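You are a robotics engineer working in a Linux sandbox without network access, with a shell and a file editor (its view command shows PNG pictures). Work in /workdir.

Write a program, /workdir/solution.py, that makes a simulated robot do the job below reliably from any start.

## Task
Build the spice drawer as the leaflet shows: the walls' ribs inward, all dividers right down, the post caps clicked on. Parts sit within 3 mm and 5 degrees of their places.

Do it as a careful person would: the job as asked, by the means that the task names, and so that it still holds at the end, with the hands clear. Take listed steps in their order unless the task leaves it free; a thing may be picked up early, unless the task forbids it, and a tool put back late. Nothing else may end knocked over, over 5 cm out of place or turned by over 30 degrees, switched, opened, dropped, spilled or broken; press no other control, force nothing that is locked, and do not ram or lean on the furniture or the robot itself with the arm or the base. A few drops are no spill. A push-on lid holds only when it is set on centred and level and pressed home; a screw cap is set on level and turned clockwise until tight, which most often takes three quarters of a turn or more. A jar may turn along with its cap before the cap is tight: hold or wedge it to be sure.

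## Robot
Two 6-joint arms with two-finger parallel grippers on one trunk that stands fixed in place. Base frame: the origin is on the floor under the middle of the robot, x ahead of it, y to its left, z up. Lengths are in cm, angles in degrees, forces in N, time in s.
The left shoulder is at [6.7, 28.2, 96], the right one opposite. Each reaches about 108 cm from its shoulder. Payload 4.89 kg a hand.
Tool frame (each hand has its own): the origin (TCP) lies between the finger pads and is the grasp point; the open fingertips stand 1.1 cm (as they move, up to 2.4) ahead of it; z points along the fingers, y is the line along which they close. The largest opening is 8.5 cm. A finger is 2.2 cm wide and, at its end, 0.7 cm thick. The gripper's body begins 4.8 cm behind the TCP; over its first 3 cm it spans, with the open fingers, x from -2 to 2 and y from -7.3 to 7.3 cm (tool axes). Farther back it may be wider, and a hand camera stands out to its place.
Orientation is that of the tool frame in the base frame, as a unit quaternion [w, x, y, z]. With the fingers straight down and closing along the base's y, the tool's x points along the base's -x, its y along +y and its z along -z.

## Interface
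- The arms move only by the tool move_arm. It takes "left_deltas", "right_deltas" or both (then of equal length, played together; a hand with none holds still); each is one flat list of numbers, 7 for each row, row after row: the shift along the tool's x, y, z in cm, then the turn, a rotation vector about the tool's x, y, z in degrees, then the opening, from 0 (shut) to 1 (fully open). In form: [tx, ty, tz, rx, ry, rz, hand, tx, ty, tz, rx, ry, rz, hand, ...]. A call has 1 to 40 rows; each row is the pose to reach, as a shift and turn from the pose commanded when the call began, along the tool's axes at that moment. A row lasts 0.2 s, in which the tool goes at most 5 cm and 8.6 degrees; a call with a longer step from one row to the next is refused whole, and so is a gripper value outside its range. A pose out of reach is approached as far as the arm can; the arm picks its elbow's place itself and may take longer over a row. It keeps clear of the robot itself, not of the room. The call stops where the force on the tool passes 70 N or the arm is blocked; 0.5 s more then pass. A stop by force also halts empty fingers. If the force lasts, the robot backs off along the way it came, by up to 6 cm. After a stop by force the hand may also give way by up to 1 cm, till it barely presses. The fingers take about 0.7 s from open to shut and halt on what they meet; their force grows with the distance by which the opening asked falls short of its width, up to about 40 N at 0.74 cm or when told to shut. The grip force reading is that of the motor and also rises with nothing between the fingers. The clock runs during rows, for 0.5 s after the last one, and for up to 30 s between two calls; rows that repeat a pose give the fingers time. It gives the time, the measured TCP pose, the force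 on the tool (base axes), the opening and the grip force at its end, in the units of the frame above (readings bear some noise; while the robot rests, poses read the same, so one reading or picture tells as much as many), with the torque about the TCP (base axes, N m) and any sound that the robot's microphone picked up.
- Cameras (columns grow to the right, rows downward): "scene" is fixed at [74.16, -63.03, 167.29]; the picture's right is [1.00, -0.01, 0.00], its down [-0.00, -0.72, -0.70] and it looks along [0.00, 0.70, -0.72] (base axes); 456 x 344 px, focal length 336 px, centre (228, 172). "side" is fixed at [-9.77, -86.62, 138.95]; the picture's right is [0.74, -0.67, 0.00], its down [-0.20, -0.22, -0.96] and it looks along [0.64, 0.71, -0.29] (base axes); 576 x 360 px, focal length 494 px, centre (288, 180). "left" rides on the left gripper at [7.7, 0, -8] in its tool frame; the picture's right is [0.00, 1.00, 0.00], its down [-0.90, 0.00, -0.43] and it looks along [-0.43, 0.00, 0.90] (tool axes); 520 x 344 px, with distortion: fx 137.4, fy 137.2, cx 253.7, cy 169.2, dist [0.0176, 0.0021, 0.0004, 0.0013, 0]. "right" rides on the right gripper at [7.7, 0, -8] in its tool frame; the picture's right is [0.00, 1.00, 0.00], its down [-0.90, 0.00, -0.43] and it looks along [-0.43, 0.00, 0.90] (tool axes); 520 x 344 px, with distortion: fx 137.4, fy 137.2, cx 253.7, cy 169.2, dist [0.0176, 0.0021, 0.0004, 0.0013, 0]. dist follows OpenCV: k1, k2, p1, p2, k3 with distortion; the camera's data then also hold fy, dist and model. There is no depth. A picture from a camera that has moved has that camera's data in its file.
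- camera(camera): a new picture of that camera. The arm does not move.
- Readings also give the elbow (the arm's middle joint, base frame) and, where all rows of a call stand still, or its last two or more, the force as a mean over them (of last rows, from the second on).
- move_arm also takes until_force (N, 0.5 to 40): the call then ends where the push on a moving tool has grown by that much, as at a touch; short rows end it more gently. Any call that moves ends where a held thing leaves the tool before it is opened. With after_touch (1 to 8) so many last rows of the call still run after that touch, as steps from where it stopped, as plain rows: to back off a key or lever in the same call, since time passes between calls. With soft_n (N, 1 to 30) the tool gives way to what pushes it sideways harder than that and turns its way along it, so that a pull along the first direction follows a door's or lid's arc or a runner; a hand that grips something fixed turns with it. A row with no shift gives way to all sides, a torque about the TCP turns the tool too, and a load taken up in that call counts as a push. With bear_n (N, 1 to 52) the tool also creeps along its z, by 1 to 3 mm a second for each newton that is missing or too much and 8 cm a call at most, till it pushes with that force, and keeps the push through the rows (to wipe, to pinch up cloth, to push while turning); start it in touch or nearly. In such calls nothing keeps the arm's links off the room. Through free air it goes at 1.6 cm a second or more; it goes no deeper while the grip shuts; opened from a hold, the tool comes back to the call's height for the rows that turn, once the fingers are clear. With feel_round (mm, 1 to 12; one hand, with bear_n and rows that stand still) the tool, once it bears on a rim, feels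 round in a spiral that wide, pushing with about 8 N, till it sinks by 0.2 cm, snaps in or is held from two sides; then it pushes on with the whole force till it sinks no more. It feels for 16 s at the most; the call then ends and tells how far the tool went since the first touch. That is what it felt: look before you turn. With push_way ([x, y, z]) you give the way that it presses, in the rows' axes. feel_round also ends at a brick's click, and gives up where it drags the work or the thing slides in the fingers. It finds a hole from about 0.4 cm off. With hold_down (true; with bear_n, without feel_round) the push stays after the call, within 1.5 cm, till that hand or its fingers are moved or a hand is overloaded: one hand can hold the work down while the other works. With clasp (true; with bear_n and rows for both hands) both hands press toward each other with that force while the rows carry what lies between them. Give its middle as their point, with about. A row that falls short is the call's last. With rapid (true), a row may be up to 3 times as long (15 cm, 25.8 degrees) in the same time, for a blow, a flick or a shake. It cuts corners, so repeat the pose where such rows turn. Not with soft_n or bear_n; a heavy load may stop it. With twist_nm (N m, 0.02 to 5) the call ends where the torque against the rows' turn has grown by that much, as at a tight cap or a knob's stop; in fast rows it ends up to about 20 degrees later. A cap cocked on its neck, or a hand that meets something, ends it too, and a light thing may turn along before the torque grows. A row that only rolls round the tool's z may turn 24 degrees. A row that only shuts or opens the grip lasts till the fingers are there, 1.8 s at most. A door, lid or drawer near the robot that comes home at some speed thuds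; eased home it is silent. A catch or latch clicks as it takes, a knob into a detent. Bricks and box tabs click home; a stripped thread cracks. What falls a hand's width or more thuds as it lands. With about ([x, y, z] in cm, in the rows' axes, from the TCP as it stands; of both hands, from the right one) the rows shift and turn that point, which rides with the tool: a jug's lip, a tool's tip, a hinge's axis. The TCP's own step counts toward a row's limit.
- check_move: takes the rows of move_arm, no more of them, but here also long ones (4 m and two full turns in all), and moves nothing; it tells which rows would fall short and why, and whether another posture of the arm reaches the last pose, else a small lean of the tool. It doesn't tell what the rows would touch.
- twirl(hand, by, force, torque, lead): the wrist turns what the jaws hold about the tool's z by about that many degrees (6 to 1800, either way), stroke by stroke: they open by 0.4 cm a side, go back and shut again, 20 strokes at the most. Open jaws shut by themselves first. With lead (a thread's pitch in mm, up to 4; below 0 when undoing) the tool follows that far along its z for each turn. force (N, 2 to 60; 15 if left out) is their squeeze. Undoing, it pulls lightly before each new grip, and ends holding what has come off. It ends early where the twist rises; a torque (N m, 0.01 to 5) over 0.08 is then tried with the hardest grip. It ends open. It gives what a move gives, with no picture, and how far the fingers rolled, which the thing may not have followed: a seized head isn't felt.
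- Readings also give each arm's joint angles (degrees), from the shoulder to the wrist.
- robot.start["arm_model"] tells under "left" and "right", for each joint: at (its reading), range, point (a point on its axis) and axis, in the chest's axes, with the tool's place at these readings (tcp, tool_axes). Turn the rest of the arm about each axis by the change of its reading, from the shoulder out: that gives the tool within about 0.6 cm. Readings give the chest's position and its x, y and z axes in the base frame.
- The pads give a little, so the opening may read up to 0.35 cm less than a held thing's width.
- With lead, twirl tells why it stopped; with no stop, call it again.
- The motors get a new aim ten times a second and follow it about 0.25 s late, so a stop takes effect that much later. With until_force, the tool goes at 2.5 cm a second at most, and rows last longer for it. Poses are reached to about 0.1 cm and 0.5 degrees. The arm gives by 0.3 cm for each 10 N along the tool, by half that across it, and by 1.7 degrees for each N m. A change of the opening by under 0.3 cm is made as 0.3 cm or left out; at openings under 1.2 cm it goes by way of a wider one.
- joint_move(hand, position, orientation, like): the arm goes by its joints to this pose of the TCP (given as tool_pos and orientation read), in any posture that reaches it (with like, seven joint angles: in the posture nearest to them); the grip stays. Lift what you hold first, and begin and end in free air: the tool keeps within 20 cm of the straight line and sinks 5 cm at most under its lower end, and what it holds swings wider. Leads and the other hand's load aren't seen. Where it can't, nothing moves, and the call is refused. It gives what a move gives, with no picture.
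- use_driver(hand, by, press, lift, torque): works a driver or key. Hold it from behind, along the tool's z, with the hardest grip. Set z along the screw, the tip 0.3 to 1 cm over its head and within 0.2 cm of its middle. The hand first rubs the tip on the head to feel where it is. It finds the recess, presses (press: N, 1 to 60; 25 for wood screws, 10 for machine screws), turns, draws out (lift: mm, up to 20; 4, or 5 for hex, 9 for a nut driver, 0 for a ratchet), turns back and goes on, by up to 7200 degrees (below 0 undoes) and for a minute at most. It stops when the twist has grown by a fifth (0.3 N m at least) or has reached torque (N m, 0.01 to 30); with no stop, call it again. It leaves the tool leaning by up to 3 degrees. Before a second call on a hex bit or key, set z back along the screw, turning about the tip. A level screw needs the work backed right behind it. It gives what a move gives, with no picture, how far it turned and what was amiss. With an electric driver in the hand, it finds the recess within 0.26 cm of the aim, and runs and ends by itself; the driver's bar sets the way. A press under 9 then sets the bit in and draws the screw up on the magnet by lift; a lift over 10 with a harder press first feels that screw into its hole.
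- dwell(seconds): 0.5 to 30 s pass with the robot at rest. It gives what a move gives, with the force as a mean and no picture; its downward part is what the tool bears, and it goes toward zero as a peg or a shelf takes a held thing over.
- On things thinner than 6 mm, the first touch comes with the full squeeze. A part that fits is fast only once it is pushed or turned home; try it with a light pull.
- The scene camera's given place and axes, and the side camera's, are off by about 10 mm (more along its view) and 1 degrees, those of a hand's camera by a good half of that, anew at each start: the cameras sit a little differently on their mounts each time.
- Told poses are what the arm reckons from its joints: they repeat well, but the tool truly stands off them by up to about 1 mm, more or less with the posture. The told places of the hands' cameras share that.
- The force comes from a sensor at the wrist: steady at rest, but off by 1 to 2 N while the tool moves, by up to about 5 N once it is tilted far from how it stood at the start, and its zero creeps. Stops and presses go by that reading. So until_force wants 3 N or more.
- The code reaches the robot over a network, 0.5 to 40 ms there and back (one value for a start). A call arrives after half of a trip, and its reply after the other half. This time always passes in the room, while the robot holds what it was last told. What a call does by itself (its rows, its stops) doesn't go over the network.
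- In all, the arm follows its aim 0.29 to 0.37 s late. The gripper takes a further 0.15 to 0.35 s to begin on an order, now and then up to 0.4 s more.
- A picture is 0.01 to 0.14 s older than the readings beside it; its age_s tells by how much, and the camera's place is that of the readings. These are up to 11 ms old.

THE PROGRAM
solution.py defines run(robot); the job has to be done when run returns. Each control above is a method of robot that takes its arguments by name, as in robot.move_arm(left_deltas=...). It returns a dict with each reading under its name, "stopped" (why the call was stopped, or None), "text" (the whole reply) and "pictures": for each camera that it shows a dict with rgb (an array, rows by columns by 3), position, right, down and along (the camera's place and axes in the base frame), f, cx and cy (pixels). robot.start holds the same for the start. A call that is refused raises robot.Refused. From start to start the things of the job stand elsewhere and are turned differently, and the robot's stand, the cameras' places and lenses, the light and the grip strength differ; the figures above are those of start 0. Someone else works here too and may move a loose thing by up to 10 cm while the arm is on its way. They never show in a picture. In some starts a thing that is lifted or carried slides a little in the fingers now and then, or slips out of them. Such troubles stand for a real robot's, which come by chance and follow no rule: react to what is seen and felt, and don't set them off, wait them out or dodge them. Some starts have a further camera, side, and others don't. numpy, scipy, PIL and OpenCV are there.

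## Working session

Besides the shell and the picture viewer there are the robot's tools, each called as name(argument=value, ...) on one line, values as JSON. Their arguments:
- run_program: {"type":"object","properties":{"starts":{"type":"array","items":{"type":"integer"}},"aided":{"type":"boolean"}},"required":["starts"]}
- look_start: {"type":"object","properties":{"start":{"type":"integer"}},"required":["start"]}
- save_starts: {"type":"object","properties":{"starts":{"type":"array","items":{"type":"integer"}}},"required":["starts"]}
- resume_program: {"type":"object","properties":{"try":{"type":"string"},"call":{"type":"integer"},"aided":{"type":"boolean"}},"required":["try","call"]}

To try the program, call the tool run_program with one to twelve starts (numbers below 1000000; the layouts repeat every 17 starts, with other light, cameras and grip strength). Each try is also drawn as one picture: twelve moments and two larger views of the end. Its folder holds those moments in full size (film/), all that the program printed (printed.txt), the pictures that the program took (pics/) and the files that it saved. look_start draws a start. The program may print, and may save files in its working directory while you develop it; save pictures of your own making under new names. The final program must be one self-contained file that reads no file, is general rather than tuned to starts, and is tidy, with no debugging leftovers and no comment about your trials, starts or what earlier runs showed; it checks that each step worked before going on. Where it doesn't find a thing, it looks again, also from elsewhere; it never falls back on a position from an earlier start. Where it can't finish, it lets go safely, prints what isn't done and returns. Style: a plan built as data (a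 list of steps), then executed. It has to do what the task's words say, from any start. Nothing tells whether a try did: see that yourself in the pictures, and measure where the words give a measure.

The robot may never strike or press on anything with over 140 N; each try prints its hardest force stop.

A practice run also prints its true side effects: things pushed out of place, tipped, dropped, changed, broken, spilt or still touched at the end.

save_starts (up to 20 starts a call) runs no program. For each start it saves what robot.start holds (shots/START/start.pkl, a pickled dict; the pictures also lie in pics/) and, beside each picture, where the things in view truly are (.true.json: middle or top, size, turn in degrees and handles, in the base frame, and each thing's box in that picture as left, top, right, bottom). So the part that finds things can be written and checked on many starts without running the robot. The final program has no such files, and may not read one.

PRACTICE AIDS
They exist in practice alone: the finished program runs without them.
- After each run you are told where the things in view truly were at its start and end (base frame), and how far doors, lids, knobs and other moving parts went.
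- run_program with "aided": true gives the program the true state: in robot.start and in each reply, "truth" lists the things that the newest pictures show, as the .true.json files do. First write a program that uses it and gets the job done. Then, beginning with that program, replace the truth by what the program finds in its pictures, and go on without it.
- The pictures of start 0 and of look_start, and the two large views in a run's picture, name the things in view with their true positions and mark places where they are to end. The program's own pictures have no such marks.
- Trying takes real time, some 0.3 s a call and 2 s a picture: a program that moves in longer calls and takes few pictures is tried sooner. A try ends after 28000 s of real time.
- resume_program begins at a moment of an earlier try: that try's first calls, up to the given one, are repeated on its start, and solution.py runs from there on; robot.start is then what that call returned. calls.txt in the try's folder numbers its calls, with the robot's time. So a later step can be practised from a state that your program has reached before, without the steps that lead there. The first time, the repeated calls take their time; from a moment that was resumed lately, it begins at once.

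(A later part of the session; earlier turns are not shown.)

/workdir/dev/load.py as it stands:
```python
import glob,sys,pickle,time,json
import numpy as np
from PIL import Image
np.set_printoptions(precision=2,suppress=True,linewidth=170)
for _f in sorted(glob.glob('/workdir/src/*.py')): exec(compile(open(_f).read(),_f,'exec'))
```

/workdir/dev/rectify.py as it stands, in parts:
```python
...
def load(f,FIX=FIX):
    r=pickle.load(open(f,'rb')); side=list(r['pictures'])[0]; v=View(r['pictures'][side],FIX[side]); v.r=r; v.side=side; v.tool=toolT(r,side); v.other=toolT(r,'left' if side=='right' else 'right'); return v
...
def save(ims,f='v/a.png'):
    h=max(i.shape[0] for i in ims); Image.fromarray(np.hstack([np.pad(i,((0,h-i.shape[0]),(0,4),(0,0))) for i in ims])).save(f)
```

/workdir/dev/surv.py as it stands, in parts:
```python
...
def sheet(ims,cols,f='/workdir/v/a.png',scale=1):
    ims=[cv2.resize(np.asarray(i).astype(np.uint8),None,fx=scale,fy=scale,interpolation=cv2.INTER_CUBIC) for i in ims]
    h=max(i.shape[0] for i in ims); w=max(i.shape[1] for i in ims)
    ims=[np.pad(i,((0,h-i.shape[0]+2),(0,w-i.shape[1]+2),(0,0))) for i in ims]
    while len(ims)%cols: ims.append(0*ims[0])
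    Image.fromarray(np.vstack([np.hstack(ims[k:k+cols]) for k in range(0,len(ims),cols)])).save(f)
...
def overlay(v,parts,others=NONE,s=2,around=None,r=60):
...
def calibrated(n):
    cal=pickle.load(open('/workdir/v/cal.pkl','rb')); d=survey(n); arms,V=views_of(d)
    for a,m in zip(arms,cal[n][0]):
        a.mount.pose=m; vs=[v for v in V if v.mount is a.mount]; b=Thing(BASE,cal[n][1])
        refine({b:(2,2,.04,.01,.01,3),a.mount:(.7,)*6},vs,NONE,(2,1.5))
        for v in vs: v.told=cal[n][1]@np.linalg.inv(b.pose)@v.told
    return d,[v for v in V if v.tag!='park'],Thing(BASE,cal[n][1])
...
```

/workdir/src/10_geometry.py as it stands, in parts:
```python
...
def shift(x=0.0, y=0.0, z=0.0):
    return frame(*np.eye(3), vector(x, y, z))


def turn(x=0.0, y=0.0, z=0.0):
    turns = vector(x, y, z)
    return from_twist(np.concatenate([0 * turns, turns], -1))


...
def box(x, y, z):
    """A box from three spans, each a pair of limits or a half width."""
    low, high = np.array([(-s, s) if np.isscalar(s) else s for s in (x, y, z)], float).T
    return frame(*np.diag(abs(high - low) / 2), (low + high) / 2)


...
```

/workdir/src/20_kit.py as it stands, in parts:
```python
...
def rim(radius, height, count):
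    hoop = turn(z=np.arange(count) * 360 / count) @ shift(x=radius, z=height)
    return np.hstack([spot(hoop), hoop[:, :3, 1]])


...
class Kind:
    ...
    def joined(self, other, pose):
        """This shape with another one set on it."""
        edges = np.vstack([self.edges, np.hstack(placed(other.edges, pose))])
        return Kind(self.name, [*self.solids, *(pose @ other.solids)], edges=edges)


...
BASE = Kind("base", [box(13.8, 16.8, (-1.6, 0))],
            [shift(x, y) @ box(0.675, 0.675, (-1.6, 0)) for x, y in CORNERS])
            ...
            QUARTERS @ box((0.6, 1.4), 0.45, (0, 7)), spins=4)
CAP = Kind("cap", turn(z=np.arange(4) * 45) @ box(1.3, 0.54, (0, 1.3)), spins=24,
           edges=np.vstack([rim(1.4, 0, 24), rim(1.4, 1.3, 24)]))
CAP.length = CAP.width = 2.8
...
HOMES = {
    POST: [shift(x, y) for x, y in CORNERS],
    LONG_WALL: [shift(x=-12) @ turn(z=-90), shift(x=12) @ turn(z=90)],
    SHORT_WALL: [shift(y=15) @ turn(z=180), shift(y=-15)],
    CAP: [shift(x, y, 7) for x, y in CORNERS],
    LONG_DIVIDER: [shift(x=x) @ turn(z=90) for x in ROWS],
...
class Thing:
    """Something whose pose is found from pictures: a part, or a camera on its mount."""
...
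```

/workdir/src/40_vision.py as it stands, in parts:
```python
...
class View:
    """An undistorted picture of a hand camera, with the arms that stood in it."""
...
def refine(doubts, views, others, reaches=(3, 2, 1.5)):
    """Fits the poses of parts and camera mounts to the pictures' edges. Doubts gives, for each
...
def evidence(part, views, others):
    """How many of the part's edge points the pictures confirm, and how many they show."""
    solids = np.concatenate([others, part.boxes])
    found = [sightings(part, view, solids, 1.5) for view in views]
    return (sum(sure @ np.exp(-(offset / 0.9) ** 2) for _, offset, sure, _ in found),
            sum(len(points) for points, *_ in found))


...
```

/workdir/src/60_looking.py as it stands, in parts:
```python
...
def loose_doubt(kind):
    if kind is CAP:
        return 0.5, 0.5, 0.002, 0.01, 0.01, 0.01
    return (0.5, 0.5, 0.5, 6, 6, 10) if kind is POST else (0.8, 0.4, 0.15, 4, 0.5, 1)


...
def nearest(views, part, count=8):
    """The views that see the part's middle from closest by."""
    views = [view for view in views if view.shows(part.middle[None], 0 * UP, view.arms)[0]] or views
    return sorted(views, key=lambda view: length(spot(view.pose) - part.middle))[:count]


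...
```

run_program(starts=[0,2,3,7], aided=true)

```text
start 0: the program ran to its end; ended at 140 s after 71 calls; force stops 0; side effects: none; picture: runs/011_start0/film.png
truly, at the start (base frame, cm): corner post middle [64.7, 28.4, 95.5], turned -40.0 degrees; corner post middle [62.5, -12.4, 95.5], turned -6.0 degrees; corner post middle [63.8, 39.0, 95.9], turned -90.0 degrees; corner post middle [63.8, -23.0, 95.9], turned -90.0 degrees; long wall middle [84.3, 40.6, 95.1], turned 0.0 degrees; short wall middle [84.3, -28.3, 95.1], turned 180.0 degrees; long wall middle [84.3, 44.2, 95.1], turned 0.0 degrees; short wall middle [84.3, -31.9, 95.1], turned 180.0 degrees; long divider middle [84.3, 29.5, 94.1], turned 0.0 degrees; long divider middle [84.3, 33.1, 94.1], turned 0.0 degrees; long divider middle [84.3, 36.7, 94.1], turned 0.0 degrees; cross divider middle [84.3, -13.5, 94.1], turned 0.0 degrees; cross divider middle [84.3, -17.1, 94.1], turned 0.0 degrees; cross divider middle [84.3, -20.7, 94.1], turned 0.0 degrees; cross divider middle [84.3, -24.3, 94.1], turned 0.0 degrees; post cap middle [65.9, 51.6, 91.6], turned 171.0 degrees
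truly, at the end (base frame, cm): corner post middle [64.7, 28.4, 95.5], turned -40.0 degrees; corner post middle [62.5, -12.4, 95.5], turned -6.0 degrees; corner post middle [63.8, 39.0, 95.9], turned -90.0 degrees; corner post middle [63.8, -23.0, 95.9], turned -90.0 degrees; long wall middle [84.3, 40.6, 95.1], turned 0.0 degrees; short wall middle [84.3, -28.3, 95.1], turned 180.0 degrees; long wall middle [84.3, 44.2, 95.1], turned 0.0 degrees; short wall middle [84.3, -31.9, 95.1], turned 180.0 degrees; long divider middle [84.3, 29.5, 94.1], turned 0.0 degrees; long divider middle [84.3, 33.1, 94.1], turned 0.0 degrees; long divider middle [84.3, 36.7, 94.1], turned 0.0 degrees; cross divider middle [84.3, -13.5, 94.1], turned 0.0 degrees; cross divider middle [84.3, -17.1, 94.1], turned 0.0 degrees; cross divider middle [84.3, -20.7, 94.1], turned 0.0 degrees; cross divider middle [84.3, -24.3, 94.1], turned 0.0 degrees; post cap middle [65.9, 51.6, 91.6], turned 171.0 degrees
[   0.0 c0] get_bearings
[  64.7 c46]  take_stock <20>
[  64.7 c46] stage_caps
[  64.7 c46]  fetch cap@[94.02 24.06 91.  ] [-5.  5.  0.]
[  64.7 c46]   scheme cap@[94.02 24.06 91.  ] [-5.  5.  0.]
[  64.7 c46]    -> left x0.4 z0.7 t-24 rest None
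[ 100.7 c50]   locate [ 0.28 -0.06  0.    0.01  0.01 -0.01] q 0.34 [16.18 37.  ]
[ 100.7 c50]   scheme cap@[94.3 24.  91. ] [-5.  5.  0.]
[ 100.7 c50]    -> left x0.3 z0.6 t-18 rest None
[ 100.7 c50]   take left cap@[94.3 24.  91. ] 5 [v,v]
[ 104.9 c53]    locate [-0.   -0.02  0.    0.   -0.   -0.  ] q 0.35 [14. 37.]
[ 112.4 c57]  leave left [-5.  5.  0.]
[ 112.4 c57]   hover left [-5.  5.  0.]
[ 124.4 c63]    measure 3 part [ 0.17  0.05 -0.21 -0.73 -0.94  0.23] base [0.02 0.01 0.04] q 0.32 0.78 rel [-5.06  4.83  2.28]
[ 128.0 c65]   let_go left
[ 132.6 c67]  fetch cap@[94.67 -2.84 91.  ] [-5. -5.  0.]
[ 132.6 c67]   scheme cap@[94.67 -2.84 91.  ] [-5. -5.  0.]
[ 132.6 c67]    -> right x-0.5 z0.9 t30 rest None
[ 139.5 c71]   locate [-0.12 -0.29  0.   -0.01  0.01  0.  ] q 0.29 [13.38 37.  ]
[ 139.5 c71]   !! Lost a cap is not where it was
Traceback (most recent call last):
  File "solution.py", line 1415, in run
    try: _run(_Spy(robot))
         ~~~~^^^^^^^^^^^^^
  File "solution.py", line 1341, in run
    action(builder, *details)
    ~~~~~~^^^^^^^^^^^^^^^^^^^
  File "solution.py", line 1374, in w
    o = fn(self, *a, **k)
  File "solution.py", line 1287, in stage_caps
    self.leave(self.fetch(cap, rest), rest)
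               ~~~~~~~~~~^^^^^^^^^^^
  File "solution.py", line 1374, in w
    o = fn(self, *a, **k)
  File "solution.py", line 1161, in fetch
    self.locate(part, views)
    ~~~~~~~~~~~^^^^^^^^^^^^^
  File "solution.py", line 1400, in _loc
    try: _locate(s, part, views)
         ~~~~~~~^^^^^^^^^^^^^^^^
  File "solution.py", line 1131, in locate
    raise Lost(f"a {part.kind.name} is not where it was")
<run_path>.Lost: a cap is not where it was
[ 139.5 c71] END real 213 pics 30

start 2: the program ran to its end; ended at 116 s after 57 calls; force stops 0; side effects: none; picture: runs/011_start2/film.png
truly, at the start (base frame, cm): corner post middle [59.8, 26.7, 95.5], turned -25.0 degrees; corner post middle [69.1, -23.5, 95.5], turned 177.0 degrees; corner post middle [63.8, 34.0, 95.9], turned -90.0 degrees; corner post middle [68.5, -31.5, 95.5], turned -137.0 degrees; long wall middle [84.3, 35.6, 95.1], turned 0.0 degrees; short wall middle [84.3, -33.3, 95.1], turned 180.0 degrees; long wall middle [84.3, 39.2, 95.1], turned 0.0 degrees; short wall middle [84.3, -36.9, 95.1], turned 180.0 degrees; long divider middle [84.3, 24.5, 94.1], turned 0.0 degrees; long divider middle [84.3, 28.1, 94.1], turned 0.0 degrees; long divider middle [84.3, 31.7, 94.1], turned 0.0 degrees; cross divider middle [84.3, -18.5, 94.1], turned 0.0 degrees; cross divider middle [84.3, -22.1, 94.1], turned 0.0 degrees; cross divider middle [84.3, -25.7, 94.1], turned 0.0 degrees; cross divider middle [84.3, -29.3, 94.1], turned 0.0 degrees; post cap middle [71.2, 46.9, 91.6], turned -40.0 degrees
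truly, at the end (base frame, cm): corner post middle [59.8, 26.7, 95.5], turned -25.0 degrees; corner post middle [69.1, -23.5, 95.5], turned 177.0 degrees; corner post middle [63.8, 34.0, 95.9], turned -90.0 degrees; corner post middle [68.5, -31.5, 95.5], turned -137.0 degrees; long wall middle [84.3, 35.6, 95.1], turned 0.0 degrees; short wall middle [84.3, -33.3, 95.1], turned 180.0 degrees; long wall middle [84.3, 39.2, 95.1], turned 0.0 degrees; short wall middle [84.3, -36.9, 95.1], turned 180.0 degrees; long divider middle [84.3, 24.5, 94.1], turned 0.0 degrees; long divider middle [84.3, 28.1, 94.1], turned 0.0 degrees; long divider middle [84.3, 31.7, 94.1], turned 0.0 degrees; cross divider middle [84.3, -18.5, 94.1], turned 0.0 degrees; cross divider middle [84.3, -22.1, 94.1], turned 0.0 degrees; cross divider middle [84.3, -25.7, 94.1], turned 0.0 degrees; cross divider middle [84.3, -29.3, 94.1], turned 0.0 degrees; post cap middle [71.2, 46.9, 91.6], turned -40.0 degrees
[   0.0 c0] get_bearings
[  64.0 c46]  take_stock <20>
[  64.0 c46] stage_caps
[  64.0 c46]  fetch cap@[94.94 13.85 91.  ] [-5.  5.  0.]
[  64.0 c46]   scheme cap@[94.94 13.85 91.  ] [-5.  5.  0.]
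[  64.0 c46]    -> left x0.3 z0.6 t-18 rest None
[  99.8 c50]   locate [ 0.28  0.01  0.   -0.01  0.01  0.  ] q 0.32 [12.73 37.  ]
[  99.8 c50]   scheme cap@[95.22 13.85 91.  ] [-5.  5.  0.]
[  99.8 c50]    -> left x-0.4 z0.7 t24 rest None
[  99.8 c50]   take left cap@[95.22 13.85 91.  ] 12 [v,v]
[ 108.2 c53]    locate [-0.01 -0.04  0.    0.01  0.01 -0.01] q 0.40 [24.08 40.  ]
[ 115.9 c57]    !! Lost the left hand missed its grip
Traceback (most recent call last):
  File "solution.py", line 1415, in run
    try: _run(_Spy(robot))
         ~~~~^^^^^^^^^^^^^
  File "solution.py", line 1341, in run
    action(builder, *details)
    ~~~~~~^^^^^^^^^^^^^^^^^^^
  File "solution.py", line 1374, in w
    o = fn(self, *a, **k)
  File "solution.py", line 1287, in stage_caps
    self.leave(self.fetch(cap, rest), rest)
               ~~~~~~~~~~^^^^^^^^^^^
  File "solution.py", line 1374, in w
    o = fn(self, *a, **k)
  File "solution.py", line 1163, in fetch
    self.take(arm, part, grasp, views)
    ~~~~~~~~~^^^^^^^^^^^^^^^^^^^^^^^^^
  File "solution.py", line 1374, in w
    o = fn(self, *a, **k)
  File "solution.py", line 1152, in take
    self.clasp(arm, part.pose @ tool, part.kind.width)
    ~~~~~~~~~~^^^^^^^^^^^^^^^^^^^^^^^^^^^^^^^^^^^^^^^^
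  File "solution.py", line 1143, in clasp
    raise Lost(f"the {arm.name} hand missed its grip")
<run_path>.Lost: the left hand missed its grip
[ 115.9 c57] END real 175 pics 25

start 3: the program ran to its end; ended at 768 s after 361 calls; force stops 0; side effects: spice cap is still touched; picture: runs/011_start3/film.png
truly, at the start (base frame, cm): corner post middle [68.9, 22.3, 93.3], turned -162.0 degrees; corner post middle [70.6, -22.4, 92.8], turned -87.0 degrees; corner post middle [72.0, 43.6, 95.5], turned 172.0 degrees; corner post middle [71.0, -27.5, 92.9], turned 0.0 degrees; long wall middle [84.3, 35.6, 95.1], turned 0.0 degrees; short wall middle [84.3, -33.3, 95.1], turned 180.0 degrees; long wall middle [84.3, 39.2, 95.1], turned 0.0 degrees; short wall middle [84.3, -36.9, 95.1], turned 180.0 degrees; long divider middle [84.3, 24.5, 94.1], turned 0.0 degrees; long divider middle [84.3, 28.1, 94.1], turned 0.0 degrees; long divider middle [84.3, 31.7, 94.1], turned 0.0 degrees; cross divider middle [84.3, -18.5, 94.1], turned 0.0 degrees; cross divider middle [86.7, -22.1, 94.1], turned 0.0 degrees; cross divider middle [84.3, -25.6, 94.1], turned 0.0 degrees; cross divider middle [84.5, -29.3, 94.1], turned 0.0 degrees; post cap middle [66.1, 39.8, 91.6], turned -174.0 degrees
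truly, at the end (base frame, cm): corner post middle [85.3, -12.0, 95.9], turned -90.0 degrees; corner post middle [61.3, 18.0, 95.9], turned -90.0 degrees; corner post middle [85.3, 18.0, 95.9], turned 0.0 degrees; corner post middle [61.3, -12.0, 95.9], turned 0.0 degrees; long wall middle [61.7, 2.9, 96.1], turned -90.0 degrees; short wall middle [73.4, -11.6, 96.1], turned 0.0 degrees; long wall middle [85.0, 3.0, 96.1], turned 90.0 degrees; short wall middle [73.4, 17.6, 96.1], turned -180.0 degrees; long divider middle [84.3, 24.5, 94.1], turned 0.0 degrees; long divider middle [84.3, 28.1, 94.1], turned 0.0 degrees; long divider middle [84.3, 31.7, 94.1], turned 0.0 degrees; cross divider middle [84.3, -18.5, 94.1], turned 0.0 degrees; cross divider middle [86.7, -22.1, 94.1], turned 0.0 degrees; cross divider middle [84.3, -25.6, 94.1], turned 0.0 degrees; cross divider middle [84.5, -29.3, 94.1], turned 0.0 degrees; post cap middle [61.3, 18.0, 100.3], turned -86.0 degrees
9.85 91.  ] [-12.  15.   7.]
[ 689.9 c324]    -> left x0.0 z0.3 t-0 rest None
[ 689.9 c324]   take left cap@[66.   39.85 91.  ] 8 [v,v]
[ 697.0 c327]    locate [ 0.   -0.05  0.   -0.01  0.01  0.  ] q 0.38 [19.4 37. ]
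[ 704.5 c331]  insert left [-12.  15.   7.]
[ 704.5 c331]   hover left [-12.  15.   7.]
[ 719.3 c337]    measure 3 part [-0.01 -0.02 -0.15 -0.43  4.98  0.04] base [-0.03 -0.07  0.12] q 0.38 0.50 rel [-11.94  15.06   9.44]
[ 728.2 c340]  SOUND ['heard: snap']
[ 728.2 c340]  let_go left
[ 732.6 c344]  measure 2 part [-0.03 -0.01 -0.09 -0.16 -0.8  -0.  ] base [-0.    0.04 -0.  ] q 0.46 0.45 rel [-12.03  14.96   6.91]
[ 732.6 c344]  fetch cap@[ 66.95 -39.    91.  ] [-12. -15.   7.]
[ 732.6 c344]   scheme cap@[ 66.95 -39.    91.  ] [-12. -15.   7.]
[ 732.6 c344]    -> right x0.0 z0.3 t-0 rest None
[ 744.2 c348]   locate [-0.    0.02  0.    0.    0.    0.  ] q 0.32 [13.87 37.  ]
[ 744.2 c348]   scheme cap@[ 66.95 -38.98  91.  ] [-12. -15.   7.]
[ 744.2 c348]    -> right x0.0 z0.3 t-0 rest None
[ 744.2 c348]   take right cap@[ 66.95 -38.98  91.  ] 8 [v,v]
[ 751.4 c351]    locate [-0.01 -0.01  0.   -0.01  0.01  0.  ] q 0.42 [23.47 37.  ]
[ 759.4 c355]  insert right [-12. -15.   7.]
[ 759.4 c355]   hover right [-12. -15.   7.]
[ 768.1 c361]    measure 3 part [ 0.04  0.11 -0.14 -0.23  1.48 -0.  ] base [ 0.06 -0.01 -0.34] q 0.26 0.45 rel [-12.08 -14.98   9.28]
[ 768.1 c361]    !! Lost a cap or the base is not where it was
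Traceback (most recent call last):
  File "solution.py", line 1415, in run
    try: _run(_Spy(robot))
         ~~~~^^^^^^^^^^^^^
  File "solution.py", line 1341, in run
    action(builder, *details)
    ~~~~~~^^^^^^^^^^^^^^^^^^^
  File "solution.py", line 1374, in w
    o = fn(self, *a, **k)
  File "solution.py", line 1269, in install
    self.insert(arm, home)
    ~~~~~~~~~~~^^^^^^^^^^^
  File "solution.py", line 1374, in w
    o = fn(self, *a, **k)
  File "solution.py", line 1251, in insert
    place = self.hover(arm, home)
  File "solution.py", line 1374, in w
    o = fn(self, *a, **k)
  File "solution.py", line 1192, in hover
    self.measure(part, HELD_DOUBT, views)
    ~~~~~~~~~~~~^^^^^^^^^^^^^^^^^^^^^^^^^
  File "solution.py", line 1391, in _meas
    try: _measure(s, part, doubt, views)
         ~~~~~~~~^^^^^^^^^^^^^^^^^^^^^^^
  File "solution.py", line 1202, in measure
    raise Lost(f"a {part.kind.name} or the base is not where it was")
<run_path>.Lost: a cap or the base is not where it was
[ 768.1 c361] END real 1044 pics 120

start 7: the program ran to its end; ended at 471 s after 225 calls; force stops 0; side effects: spice long wall is still touched; picture: runs/011_start7/film.png
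truly, at the start (base frame, cm): corner post middle [65.6, 24.5, 92.4], turned -157.0 degrees; corner post middle [73.7, -16.4, 95.5], turned 25.0 degrees; corner post middle [68.8, 39.0, 95.9], turned -90.0 degrees; corner post middle [72.8, -26.9, 95.5], turned 123.0 degrees; long wall middle [89.3, 40.6, 95.1], turned 0.0 degrees; short wall middle [89.3, -28.3, 95.1], turned 180.0 degrees; long wall middle [89.3, 44.2, 95.1], turned 0.0 degrees; short wall middle [89.3, -31.9, 95.1], turned 180.0 degrees; long divider middle [89.3, 29.5, 94.1], turned 0.0 degrees; long divider middle [89.3, 33.1, 94.1], turned 0.0 degrees; long divider middle [89.3, 36.7, 94.1], turned 0.0 degrees; cross divider middle [89.3, -13.5, 94.1], turned 0.0 degrees; cross divider middle [89.3, -17.1, 94.1], turned 0.0 degrees; cross divider middle [89.3, -20.7, 94.1], turned 0.0 degrees; cross divider middle [89.3, -24.3, 94.1], turned 0.0 degrees; post cap middle [74.3, 48.7, 91.6], turned 48.0 degrees
truly, at the end (base frame, cm): corner post middle [60.7, 23.0, 95.9], turned -92.0 degrees; corner post middle [84.7, -7.0, 95.9], turned 0.0 degrees; corner post middle [84.7, 22.9, 95.9], turned -90.0 degrees; corner post middle [60.6, -7.0, 95.9], turned 90.0 degrees; long wall middle [60.9, 7.9, 96.1], turned -90.0 degrees; short wall middle [89.3, -28.3, 95.1], turned 180.0 degrees; long wall middle [89.3, 44.2, 98.1], turned 0.0 degrees; short wall middle [89.3, -31.9, 95.1], turned 180.0 degrees; long divider middle [89.3, 29.5, 94.1], turned 0.0 degrees; long divider middle [89.3, 33.1, 94.1], turned 0.0 degrees; long divider middle [89.3, 36.7, 94.1], turned 0.0 degrees; cross divider middle [89.3, -13.5, 94.1], turned 0.0 degrees; cross divider middle [89.3, -17.1, 94.1],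 turned 0.0 degrees; cross divider middle [89.3, -20.7, 94.1], turned 0.0 degrees; cross divider middle [89.3, -24.3, 94.1], turned 0.0 degrees; post cap middle [74.3, 48.7, 91.6], turned 48.0 degrees
380.6 c185]   locate [-0.01 -0.04 -0.03  0.07 -0.09 -0.01] q 0.43 [110.16 214.  ]
[ 380.6 c185]   scheme long wall@[89.28 40.19 91.53] [-12.   0.   0.]
[ 380.6 c185]    -> left x0.0 z4.1 t-8 rest None
[ 380.6 c185]   take left long wall@[89.28 40.19 91.53] 44 [v,v]
[ 385.3 c188]    locate [ 0.   -0.01  0.01 -0.19  0.06 -0.03] q 0.42 [ 42.63 114.  ]
[ 392.9 c192]  insert left [-12.   0.   0.]
[ 392.9 c192]   hover left [-12.   0.   0.]
[ 408.2 c199]    measure 3 part [-0.01 -0.07 -0.22 -0.43  0.    0.05] base [-0.01 -0.13  0.22] q 0.58 0.51 rel [-12.09   0.15   8.66]
[ 418.6 c202]  let_go left
[ 423.6 c206]  measure 2 part [ 0.02  0.05 -0.04 -0.07  1.12 -0.1 ] base [-0.02  0.03 -0.07] q 0.64 0.49 rel [-11.93  -0.06  -0.07]
[ 423.6 c206] slide 10
[ 442.1 c215] install long wall [1]
[ 442.1 c215]  fetch long wall@[89.3  43.85 91.56] [12.  0.  0.]
[ 442.1 c215]   scheme long wall@[89.3  43.85 91.56] [12.  0.  0.]
[ 442.1 c215]    -> left x0.0 z4.1 t-8 rest [ 6. 12.  0.]
[ 455.4 c219]   locate [-0.   -0.03 -0.04 -0.84 -0.   -0.15] q 0.49 [114.49 207.  ]
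[ 455.4 c219]   scheme long wall@[89.29 43.82 91.52] [12.  0.  0.]
[ 455.4 c219]    -> left x0.0 z4.1 t-8 rest [ 6. 12.  0.]
[ 455.4 c219]   take left long wall@[89.29 43.82 91.52] 228 [v,v]
[ 462.9 c221]    locate [-0.   -0.01 -0.02  0.03 -0.04  0.02] q 0.48 [ 51.24 110.  ]
[ 470.7 c225]   leave left [ 6. 12.  0.]
[ 470.7 c225]    hover left [ 6. 12.  0.]
[ 470.7 c225]     !! Trouble the left arm has no free way
Traceback (most recent call last):
  File "solution.py", line 1415, in run
    try: _run(_Spy(robot))
         ~~~~^^^^^^^^^^^^^
  File "solution.py", line 1341, in run
    action(builder, *details)
    ~~~~~~^^^^^^^^^^^^^^^^^^^
  File "solution.py", line 1374, in w
    o = fn(self, *a, **k)
  File "solution.py", line 1268, in install
    arm = self.fetch(part, home)
  File "solution.py", line 1374, in w
    o = fn(self, *a, **k)
  File "solution.py", line 1166, in fetch
    self.leave(arm, rest)
    ~~~~~~~~~~^^^^^^^^^^^
  File "solution.py", line 1374, in w
    o = fn(self, *a, **k)
  File "solution.py", line 1215, in leave
    rest = self.hover(arm, rest)
  File "solution.py", line 1374, in w
    o = fn(self, *a, **k)
  File "solution.py", line 1189, in hover
    self.travel(arm, tools[0])
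    ~~~~~~~~~~~^^^^^^^^^^^^^^^
  File "solution.py", line 769, in travel
    raise Trouble(f"the {arm.name} arm has no free way")
<run_path>.Trouble: the left arm has no free way
[ 470.7 c225] END real 639 pics 79
```

```bash
cd /workdir; grep -E "measure|feel|STOP|SOUND|!!|install|slide|->" runs/011_start3/printed.txt | cut -c1-190 | awk '!/->/ || !seen[$0]++' | grep -v -- '->' | head -70; grep STOP runs/011_start*/printed.txt | cut -c1-700 | head -2
```

```text
[ 134.0 c63]    measure 3 part [ 0.01  0.05  0.1  -0.97  3.68  0.21] base [-0.03  0.05 -0.05] q 0.36 0.76 rel [-4.97 -5.09  2.53]
[ 137.7 c65]   STOP stopped in row 6 (right hand): the force on the tool changed by as much as was asked; the commanded pose now lies on the row's line, as far along as the tool got ['stoppe
[ 137.7 c65]   feel 4 left 0.39 F [-0.9, 0.6, 0.6] T [-0.02, -0.09, 0.05] miss [ 0.03 -0.02  0.39]
[ 168.6 c81]    measure 1 part [ 0.45 -0.18 -0.3  -0.29  3.5   0.04] base [ 0.01 -0.13  0.09] q 0.40 0.57 rel [-4.64  5.5   2.24]
[ 177.6 c85] install post [0,1,2,3]
[ 217.6 c101]    measure 3 part [-0.14  0.07 -0.11  0.35  0.95 -0.17] base [-0.01  0.1   0.02] q 0.53 0.74 rel [12.13 14.76  2.48]
[ 230.3 c108]  measure 2 part [ 0.05 -0.03 -0.21 -0.2  -0.16 -1.22] base [ 0.01  0.01 -0.02] q 0.50 0.77 rel [12.03 14.96 -0.2 ]
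[ 271.0 c125]    measure 3 part [-0.02  0.04 -0.01  0.38 -0.43  0.07] base [-0.05 -0.    0.1 ] q 0.49 0.60 rel [ 11.98 -14.95   2.6 ]
[ 283.8 c132]  measure 2 part [-0.   -0.05  0.26 -1.19 -0.61  1.63] base [-0.    0.01  0.03] q 0.41 0.76 rel [ 11.99 -15.06   0.25]
[ 316.3 c148]    measure 3 part [ 0.06 -0.06  0.03 -0.66  0.75  0.72] base [-0.07 -0.05  0.04] q 0.49 0.54 rel [-11.98 -15.04   2.63]
[ 320.2 c150]   feel 8 left 1.25 F [-0.9, 4.9, 0.2] T [-0.1, 0.04, -0.54] miss [-0.    0.02  1.25]
[ 332.3 c157]  measure 2 part [ 0.02  0.1   0.11 -0.45  0.62  0.39] base [0.06 0.06 0.03] q 0.50 0.52 rel [-12.04 -14.96   0.12]
[ 372.2 c174]    measure 3 part [-0.02  0.02 -0.05  1.08  0.08 -0.97] base [ 0.06 -0.11 -0.22] q 0.47 0.54 rel [-12.11  15.04   2.35]
[ 376.2 c176]   feel 8 left 1.40 F [-0.6, 4.9, 0.3] T [-0.2, -0.05, -0.38] miss [-0.04  0.09  1.4 ]
[ 380.1 c178]   feel 8 left 0.34 F [-0.4, 4.2, 2.6] T [-0.16, 0.01, -0.32] miss [-0.03  0.06  0.34]
[ 388.4 c183]  measure 2 part [-0.03  0.04  0.07 -0.63  0.44 -0.12] base [-0.05  0.    0.04] q 0.47 0.53 rel [-11.97  15.05   0.08]
[ 388.4 c183] install long wall [0]
[ 424.8 c201]    measure 3 part [-0.09 -0.    0.14 -0.38  0.46  0.2 ] base [ 0.05  0.04 -0.08] q 0.51 0.55 rel [-12.    -0.01   9.14]
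[ 441.0 c208]  measure 2 part [ 0.06  0.15 -0.06  0.93  0.39 -0.09] base [-0.01 -0.06  0.01] q 0.60 0.51 rel [-11.84   0.    -0.09]
[ 441.0 c208] slide 10
[ 457.8 c217] install long wall [1]
[ 497.8 c234]     measure 3 part [-0.11 -0.08  0.08 -0.81 -0.36 -0.1 ] base [ 0.    0.08 -0.12] q 0.54 0.47 rel [ 3.14 -0.28  2.69]
[ 501.9 c236]    feel 4 left 0.41 F [-0.6, -0.2, -0.3] T [-0.05, -0.05, -0.02] miss [0.06 0.01 0.41]
[ 539.3 c255]    measure 3 part [ 0.03 -0.02 -0.03  0.13  0.15  0.15] base [ 0.1  -0.04 -0.13] q 0.55 0.47 rel [11.89  0.1   8.93]
[ 555.5 c262]  measure 2 part [-0.02 -0.03 -0.25 -0.06  0.81 -0.19] base [-0.03 -0.12 -0.15] q 0.55 0.42 rel [12.06  0.13 -0.22]
[ 555.5 c262] install short wall [0,1]
[ 590.8 c279]    measure 3 part [-0.02 -0.17  0.05 -0.97 -0.7  -0.01] base [0.07 0.1  0.2 ] q 0.47 0.48 rel [ -0.07 -15.18   9.  ]
[ 598.4 c281]   feel 8 left 0.35 F [-0.1, 0.0, -1.8] T [-0.02, -0.04, 0.02] miss [ 0.03 -0.    0.35]
[ 606.5 c286]  measure 2 part [ 0.13  0.03  0.04 -0.85 -0.35 -0.3 ] base [ 0.01 -0.03 -0.06] q 0.51 0.51 rel [  0.14 -14.94   0.04]
[ 643.5 c303]    measure 3 part [-0.09  0.1   0.11  0.32 -0.05 -0.27] base [-0.01  0.06  0.34] q 0.55 0.41 rel [ 0.32 14.86  9.09]
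[ 660.1 c310]  measure 2 part [ 0.1  -0.02 -0.08  0.27  0.1   0.06] base [-0.05  0.    0.05] q 0.60 0.42 rel [-0.04 15.02 -0.11]
[ 660.1 c310] slide 3.50
[ 680.6 c320] install cap [0,1,2,3]
[ 719.3 c337]    measure 3 part [-0.01 -0.02 -0.15 -0.43  4.98  0.04] base [-0.03 -0.07  0.12] q 0.38 0.50 rel [-11.94  15.06   9.44]
[ 728.2 c340]  SOUND ['heard: snap']
[ 732.6 c344]  measure 2 part [-0.03 -0.01 -0.09 -0.16 -0.8  -0.  ] base [-0.    0.04 -0.  ] q 0.46 0.45 rel [-12.03  14.96   6.91]
[ 768.1 c361]    measure 3 part [ 0.04  0.11 -0.14 -0.23  1.48 -0.  ] base [ 0.06 -0.01 -0.34] q 0.26 0.45 rel [-12.08 -14.98   9.28]
[ 768.1 c361]    !! Lost a cap or the base is not where it was
  File "solution.py", line 1269, in install
    self.measure(part, HELD_DOUBT, views)
    try: _measure(s, part, doubt, views)
  File "solution.py", line 1202, in measure
runs/011_start3/printed.txt:[ 137.7 c65]   STOP stopped in row 6 (right hand): the force on the tool changed by as much as was asked; the commanded pose now lies on the row's line, as far along as the tool got ['stopped', 'text', 'clock', 'left_tool_pos', 'left_orientation', 'left_wrist_force', 'left_ft_torque', 'left_finger_gap', 'left_finger_force', 'left_joint angles', 'left_elbow', 'right_tool_pos', 'right_orientation', 'right_wrist_force', 'right_ft_torque', 'right_finger_gap', 'right_finger_force', 'right_joint angles', 'right_elbow', "right joints allow a turn about the tool's z of", 'chest position', 'chest axes', 'stopped in row 6 (right hand)', 'truth', 'pictures']
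runs/011_start7/printed.txt:[ 139.3 c66]   STOP stopped in row 6 (left hand): the force on the tool changed by as much as was asked; the commanded pose now lies on the row's line, as far along as the tool got ['stopped', 'text', 'clock', 'left_tool_pos', 'left_orientation', 'left_wrist_force', 'left_ft_torque', 'left_finger_gap', 'left_finger_force', 'left_joint angles', 'left_elbow', 'right_tool_pos', 'right_orientation', 'right_wrist_force', 'right_ft_torque', 'right_finger_gap', 'right_finger_force', 'right_joint angles', 'right_elbow', "left joints allow a turn about the tool's z of", 'chest position', 'chest axes', 'stopped in row 6 (left hand)', 'truth', 'pictures']
```

View /workdir/runs/011_start3/film.png

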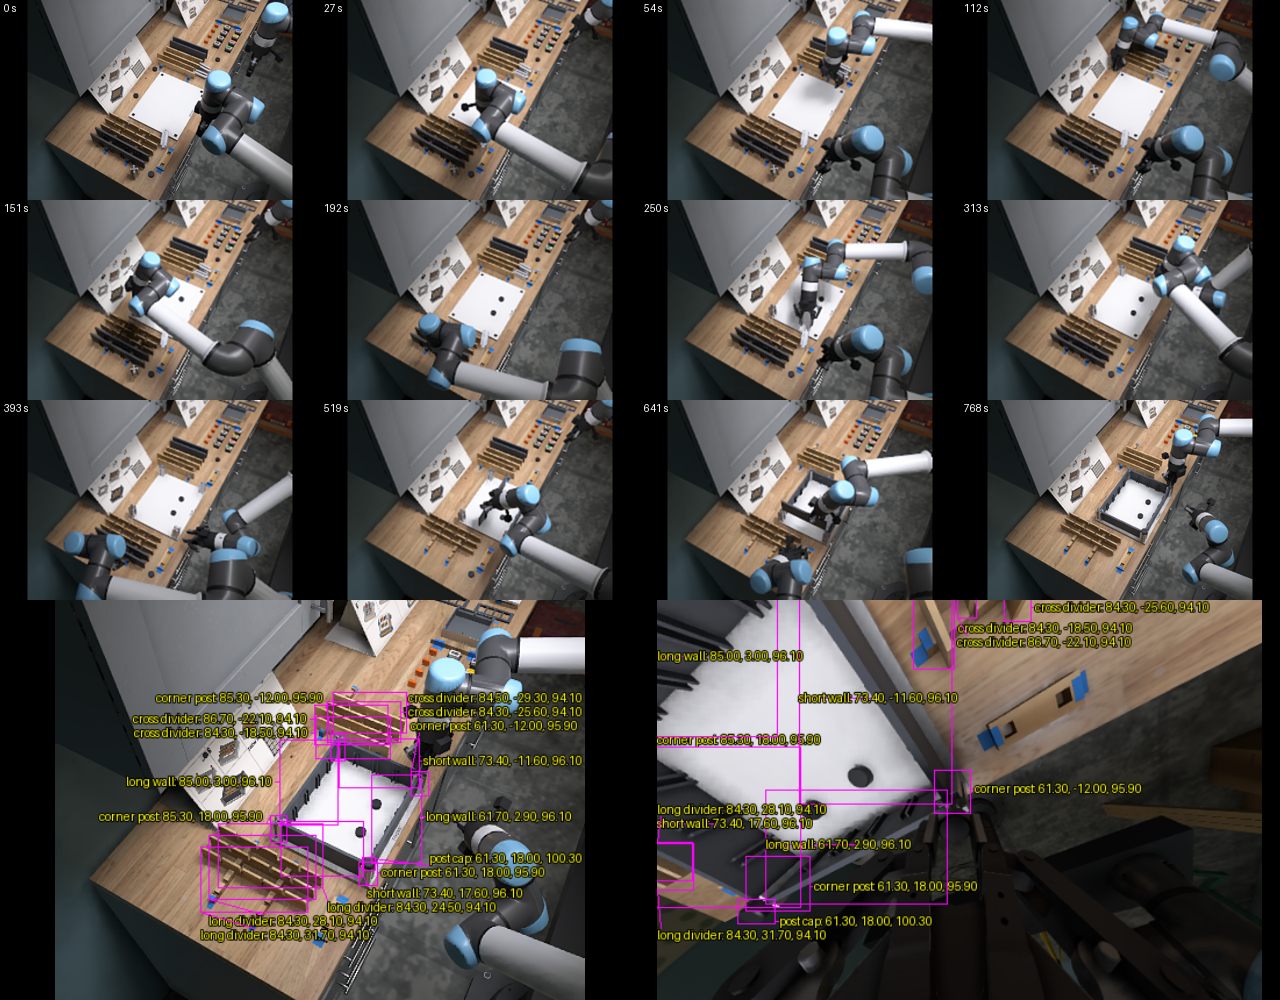

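```bash
cd /workdir; cat >> dev/surv.py <<'E'
KINDS={k.name:k for k in HOMES}
def dump(f):
    d=pickle.load(open(f,'rb')); V=[]
    for s in d['views']:
        v=View.__new__(View); v.__dict__.update(s); v.mount=Thing(None,s['mount']); v.image=s['image'].astype(np.float32); v.filled=s['filled'].astype(np.float32); V.append(v)
    base=Thing(BASE,d['base1'])
    for k,n in d['built']: base.kind=base.kind.joined(KINDS[k],HOMES[KINDS[k]][n])
    return d,V,Thing(KINDS[d['kind']],d['pose1']),base
def raw(v,around,r,s):
    return overlay(v,[],v.arms[:1],s,around,r)
E
cat > dev/t_cap.py <<'E'
exec(open('/workdir/dev/load.py').read()); exec(open('/workdir/dev/surv.py').read())
ims=[]
for f in ['runs/011_start3/m0063.pkl','runs/011_start3/m0361.pkl','runs/011_start3/m0344.pkl']:
    d,V,part,base=dump(f)
    for v in V: ims+=[raw(v,part.middle,20,7),overlay(v,[part],np.concatenate([d['others'],base.boxes]),7,part.middle,20)]
    print([t for t in d['truth'] if 'cap' in t['name']])
sheet(ims[:16],6)
E
python dev/t_cap.py | cut -c1-500
```

```text
[{'name': 'post cap', 'centre': [66.1, 39.8, 91.6], 'size': [2.8, 2.8, 1.3], 'yaw': -174.0, 'tilt': 0, 'foot_top_z': [91.0, 92.3]}]
[{'name': 'post cap', 'centre': [61.3, 18.0, 100.3], 'size': [2.8, 2.8, 1.3], 'yaw': -86.0, 'tilt': 0, 'foot_top_z': [99.6, 100.9]}]
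[{'name': 'post cap', 'centre': [61.3, 18.0, 100.3], 'size': [2.8, 2.8, 1.3], 'yaw': -86.0, 'tilt': 0, 'foot_top_z': [99.6, 100.9]}]
```

View /workdir/v/a.png

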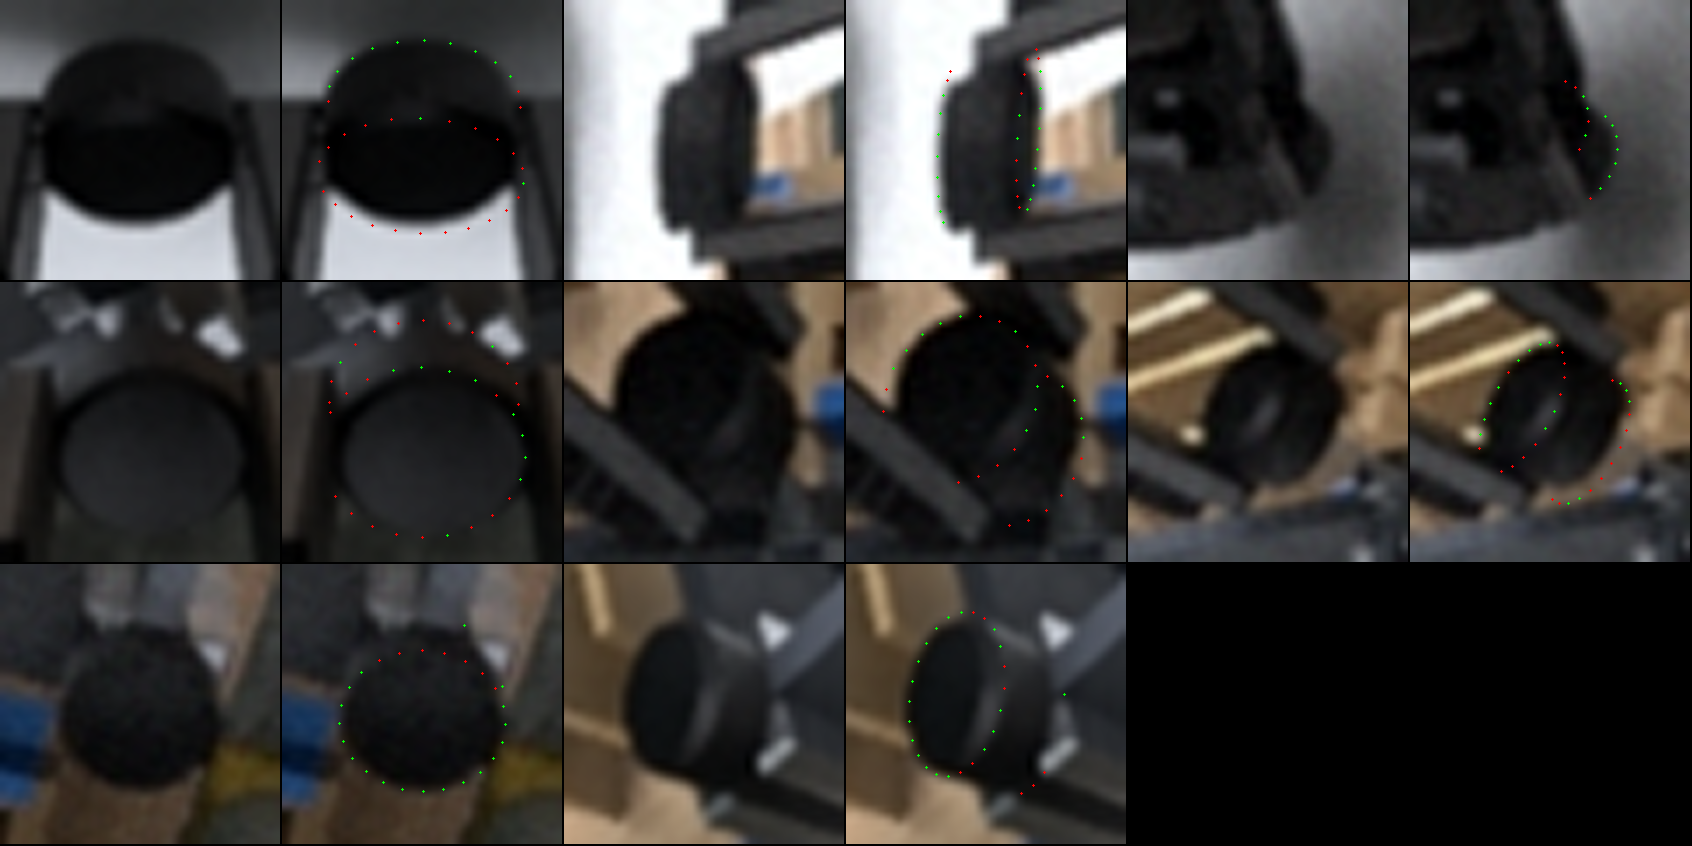

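```bash
cd /workdir; cat > dev/t_cap2.py <<'E'
exec(open('/workdir/dev/load.py').read()); exec(open('/workdir/dev/surv.py').read())
cases=[]
for n in (2,3,7,14,11):
    d,V,base=calibrated(n); parts,b=pickle.load(open(f'v/stock{n}.pkl','rb')); P=[Thing(KINDS[k],p) for k,p in parts]
    for p in P:
        if p.kind is CAP: cases.append((shift(p.pose[0,3],p.pose[1,3],91),loose_doubt(CAP),nearest(V,p,4),np.concatenate([q.boxes for q in P if q is not p]+[base.boxes])))
held=[]
for f in glob.glob('runs/011_start*/m*.pkl'):
    d,V,part,base=dump(f)
    if part.kind is CAP and len(V)>1: held.append((part.pose,d['doubt'],V,np.concatenate([d['others'],base.boxes])))
print(len(cases),len(held))
def score(rt,zt,rb,zb):
    K=copy.copy(CAP); K.edges=np.vstack([rim(rb,zb,24),rim(rt,zt,24)]); K.solids=turn(z=np.arange(4)*45)@box(1.2,0.5,(0,1.2)); out=[]
    for C in (cases,held):
        q=[]
        for pose,doubt,V,o in C:
            p=Thing(K,pose); refine({p:doubt},V,o,(3,2,1.5)); q.append(evidence(p,V,o)[0])
        out.append(np.mean(q))
    return np.array(out)
for rt,zt in [(1.4,1.3),(1.3,1.3),(1.2,1.3),(1.1,1.3),(1.3,1.2),(1.2,1.2),(1.35,1.15),(1.4,1.1),(1.3,1.1),(1.4,1.0)]:
    print(rt,zt,score(rt,zt,1.4,0),score(rt,zt,1.35,0),score(rt,zt,1.4,.1),flush=True)
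E
python dev/t_cap2.py
```

```text
20 7
1.4 1.3 [87.2  37.28] [91.07 39.28] [93.68 40.03]
1.3 1.3 [95.67 42.89] [98.49 44.72] [101.1   43.23]
1.2 1.3 [98.78 49.45] [100.24  52.19] [101.93  49.27]
1.1 1.3 [93.17 45.24] [93.69 47.68] [94.76 44.01]
1.3 1.2 [102.36  43.7 ] [104.35  45.9 ] [106.43  45.32]
1.2 1.2 [99.38 48.97] [98.61 49.03] [100.03  42.73]
1.35 1.15 [107.71  45.14] [110.26  49.14] [112.5  47.3]
1.4 1.1 [110.22  46.43] [112.42  48.23] [114.15  45.27]
1.3 1.1 [105.34  41.81] [105.65  43.55] [107.1   41.37]
1.4 1.0 [111.48  40.8 ] [111.9   41.37] [112.96  36.49]
```

```bash
cd /workdir; sed -i 's/rim(1.4, 0, 24), rim(1.4, 1.3, 24)/rim(1.36, 0.06, 24), rim(1.33, 1.15, 24)/; s/box(1.3, 0.54, (0, 1.3))/box(1.25, 0.52, (0, 1.2))/' src/20_kit.py; ls runs/011_start2/film runs/011_start2/pics | tail -30; tail -8 runs/011_start2/calls.txt | cut -c1-200; python - <<'E'
from PIL import Image
import glob
fs=sorted(glob.glob('/workdir/runs/011_start2/pics/*.png'))[-3:]+sorted(glob.glob('/workdir/runs/011_start2/film/*.png'))[-3:]
ims=[Image.open(f).convert('RGB').resize((520,344)) for f in fs]
W=Image.new('RGB',(1560,688))
for k,i in enumerate(ims): W.paste(i,(520*(k%3),344*(k//3)))
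W.save('/workdir/v/a.png'); print(fs)
E
```

```text
026_left.json
026_left.png
028_left.json
028_left.png
032_right.json
032_right.png
035_right.json
035_right.png
037_right.json
037_right.png
039_right.json
039_right.png
042_right.json
042_right.png
044_right.json
044_right.png
046_right.json
046_right.png
049_right.json
049_right.png
051_right.json
051_right.png
054_right.json
054_right.png
059_left.json
059_left.png
061_left.json
061_left.png
065_left.json
065_left.png
50 99.8 s camera
51 102.1 s move_arm
52 108.2 s move_arm
53 108.2 s camera
54 109.9 s move_arm
55 112.3 s move_arm
56 114.1 s move_arm
57 115.9 s move_arm
['/workdir/runs/011_start2/pics/059_left.png', '/workdir/runs/011_start2/pics/061_left.png', '/workdir/runs/011_start2/pics/065_left.png', '/workdir/runs/011_start2/film/09_98s.png', '/workdir/runs/011_start2/film/10_114s.png', '/workdir/runs/011_start2/film/11_116s.png']
```

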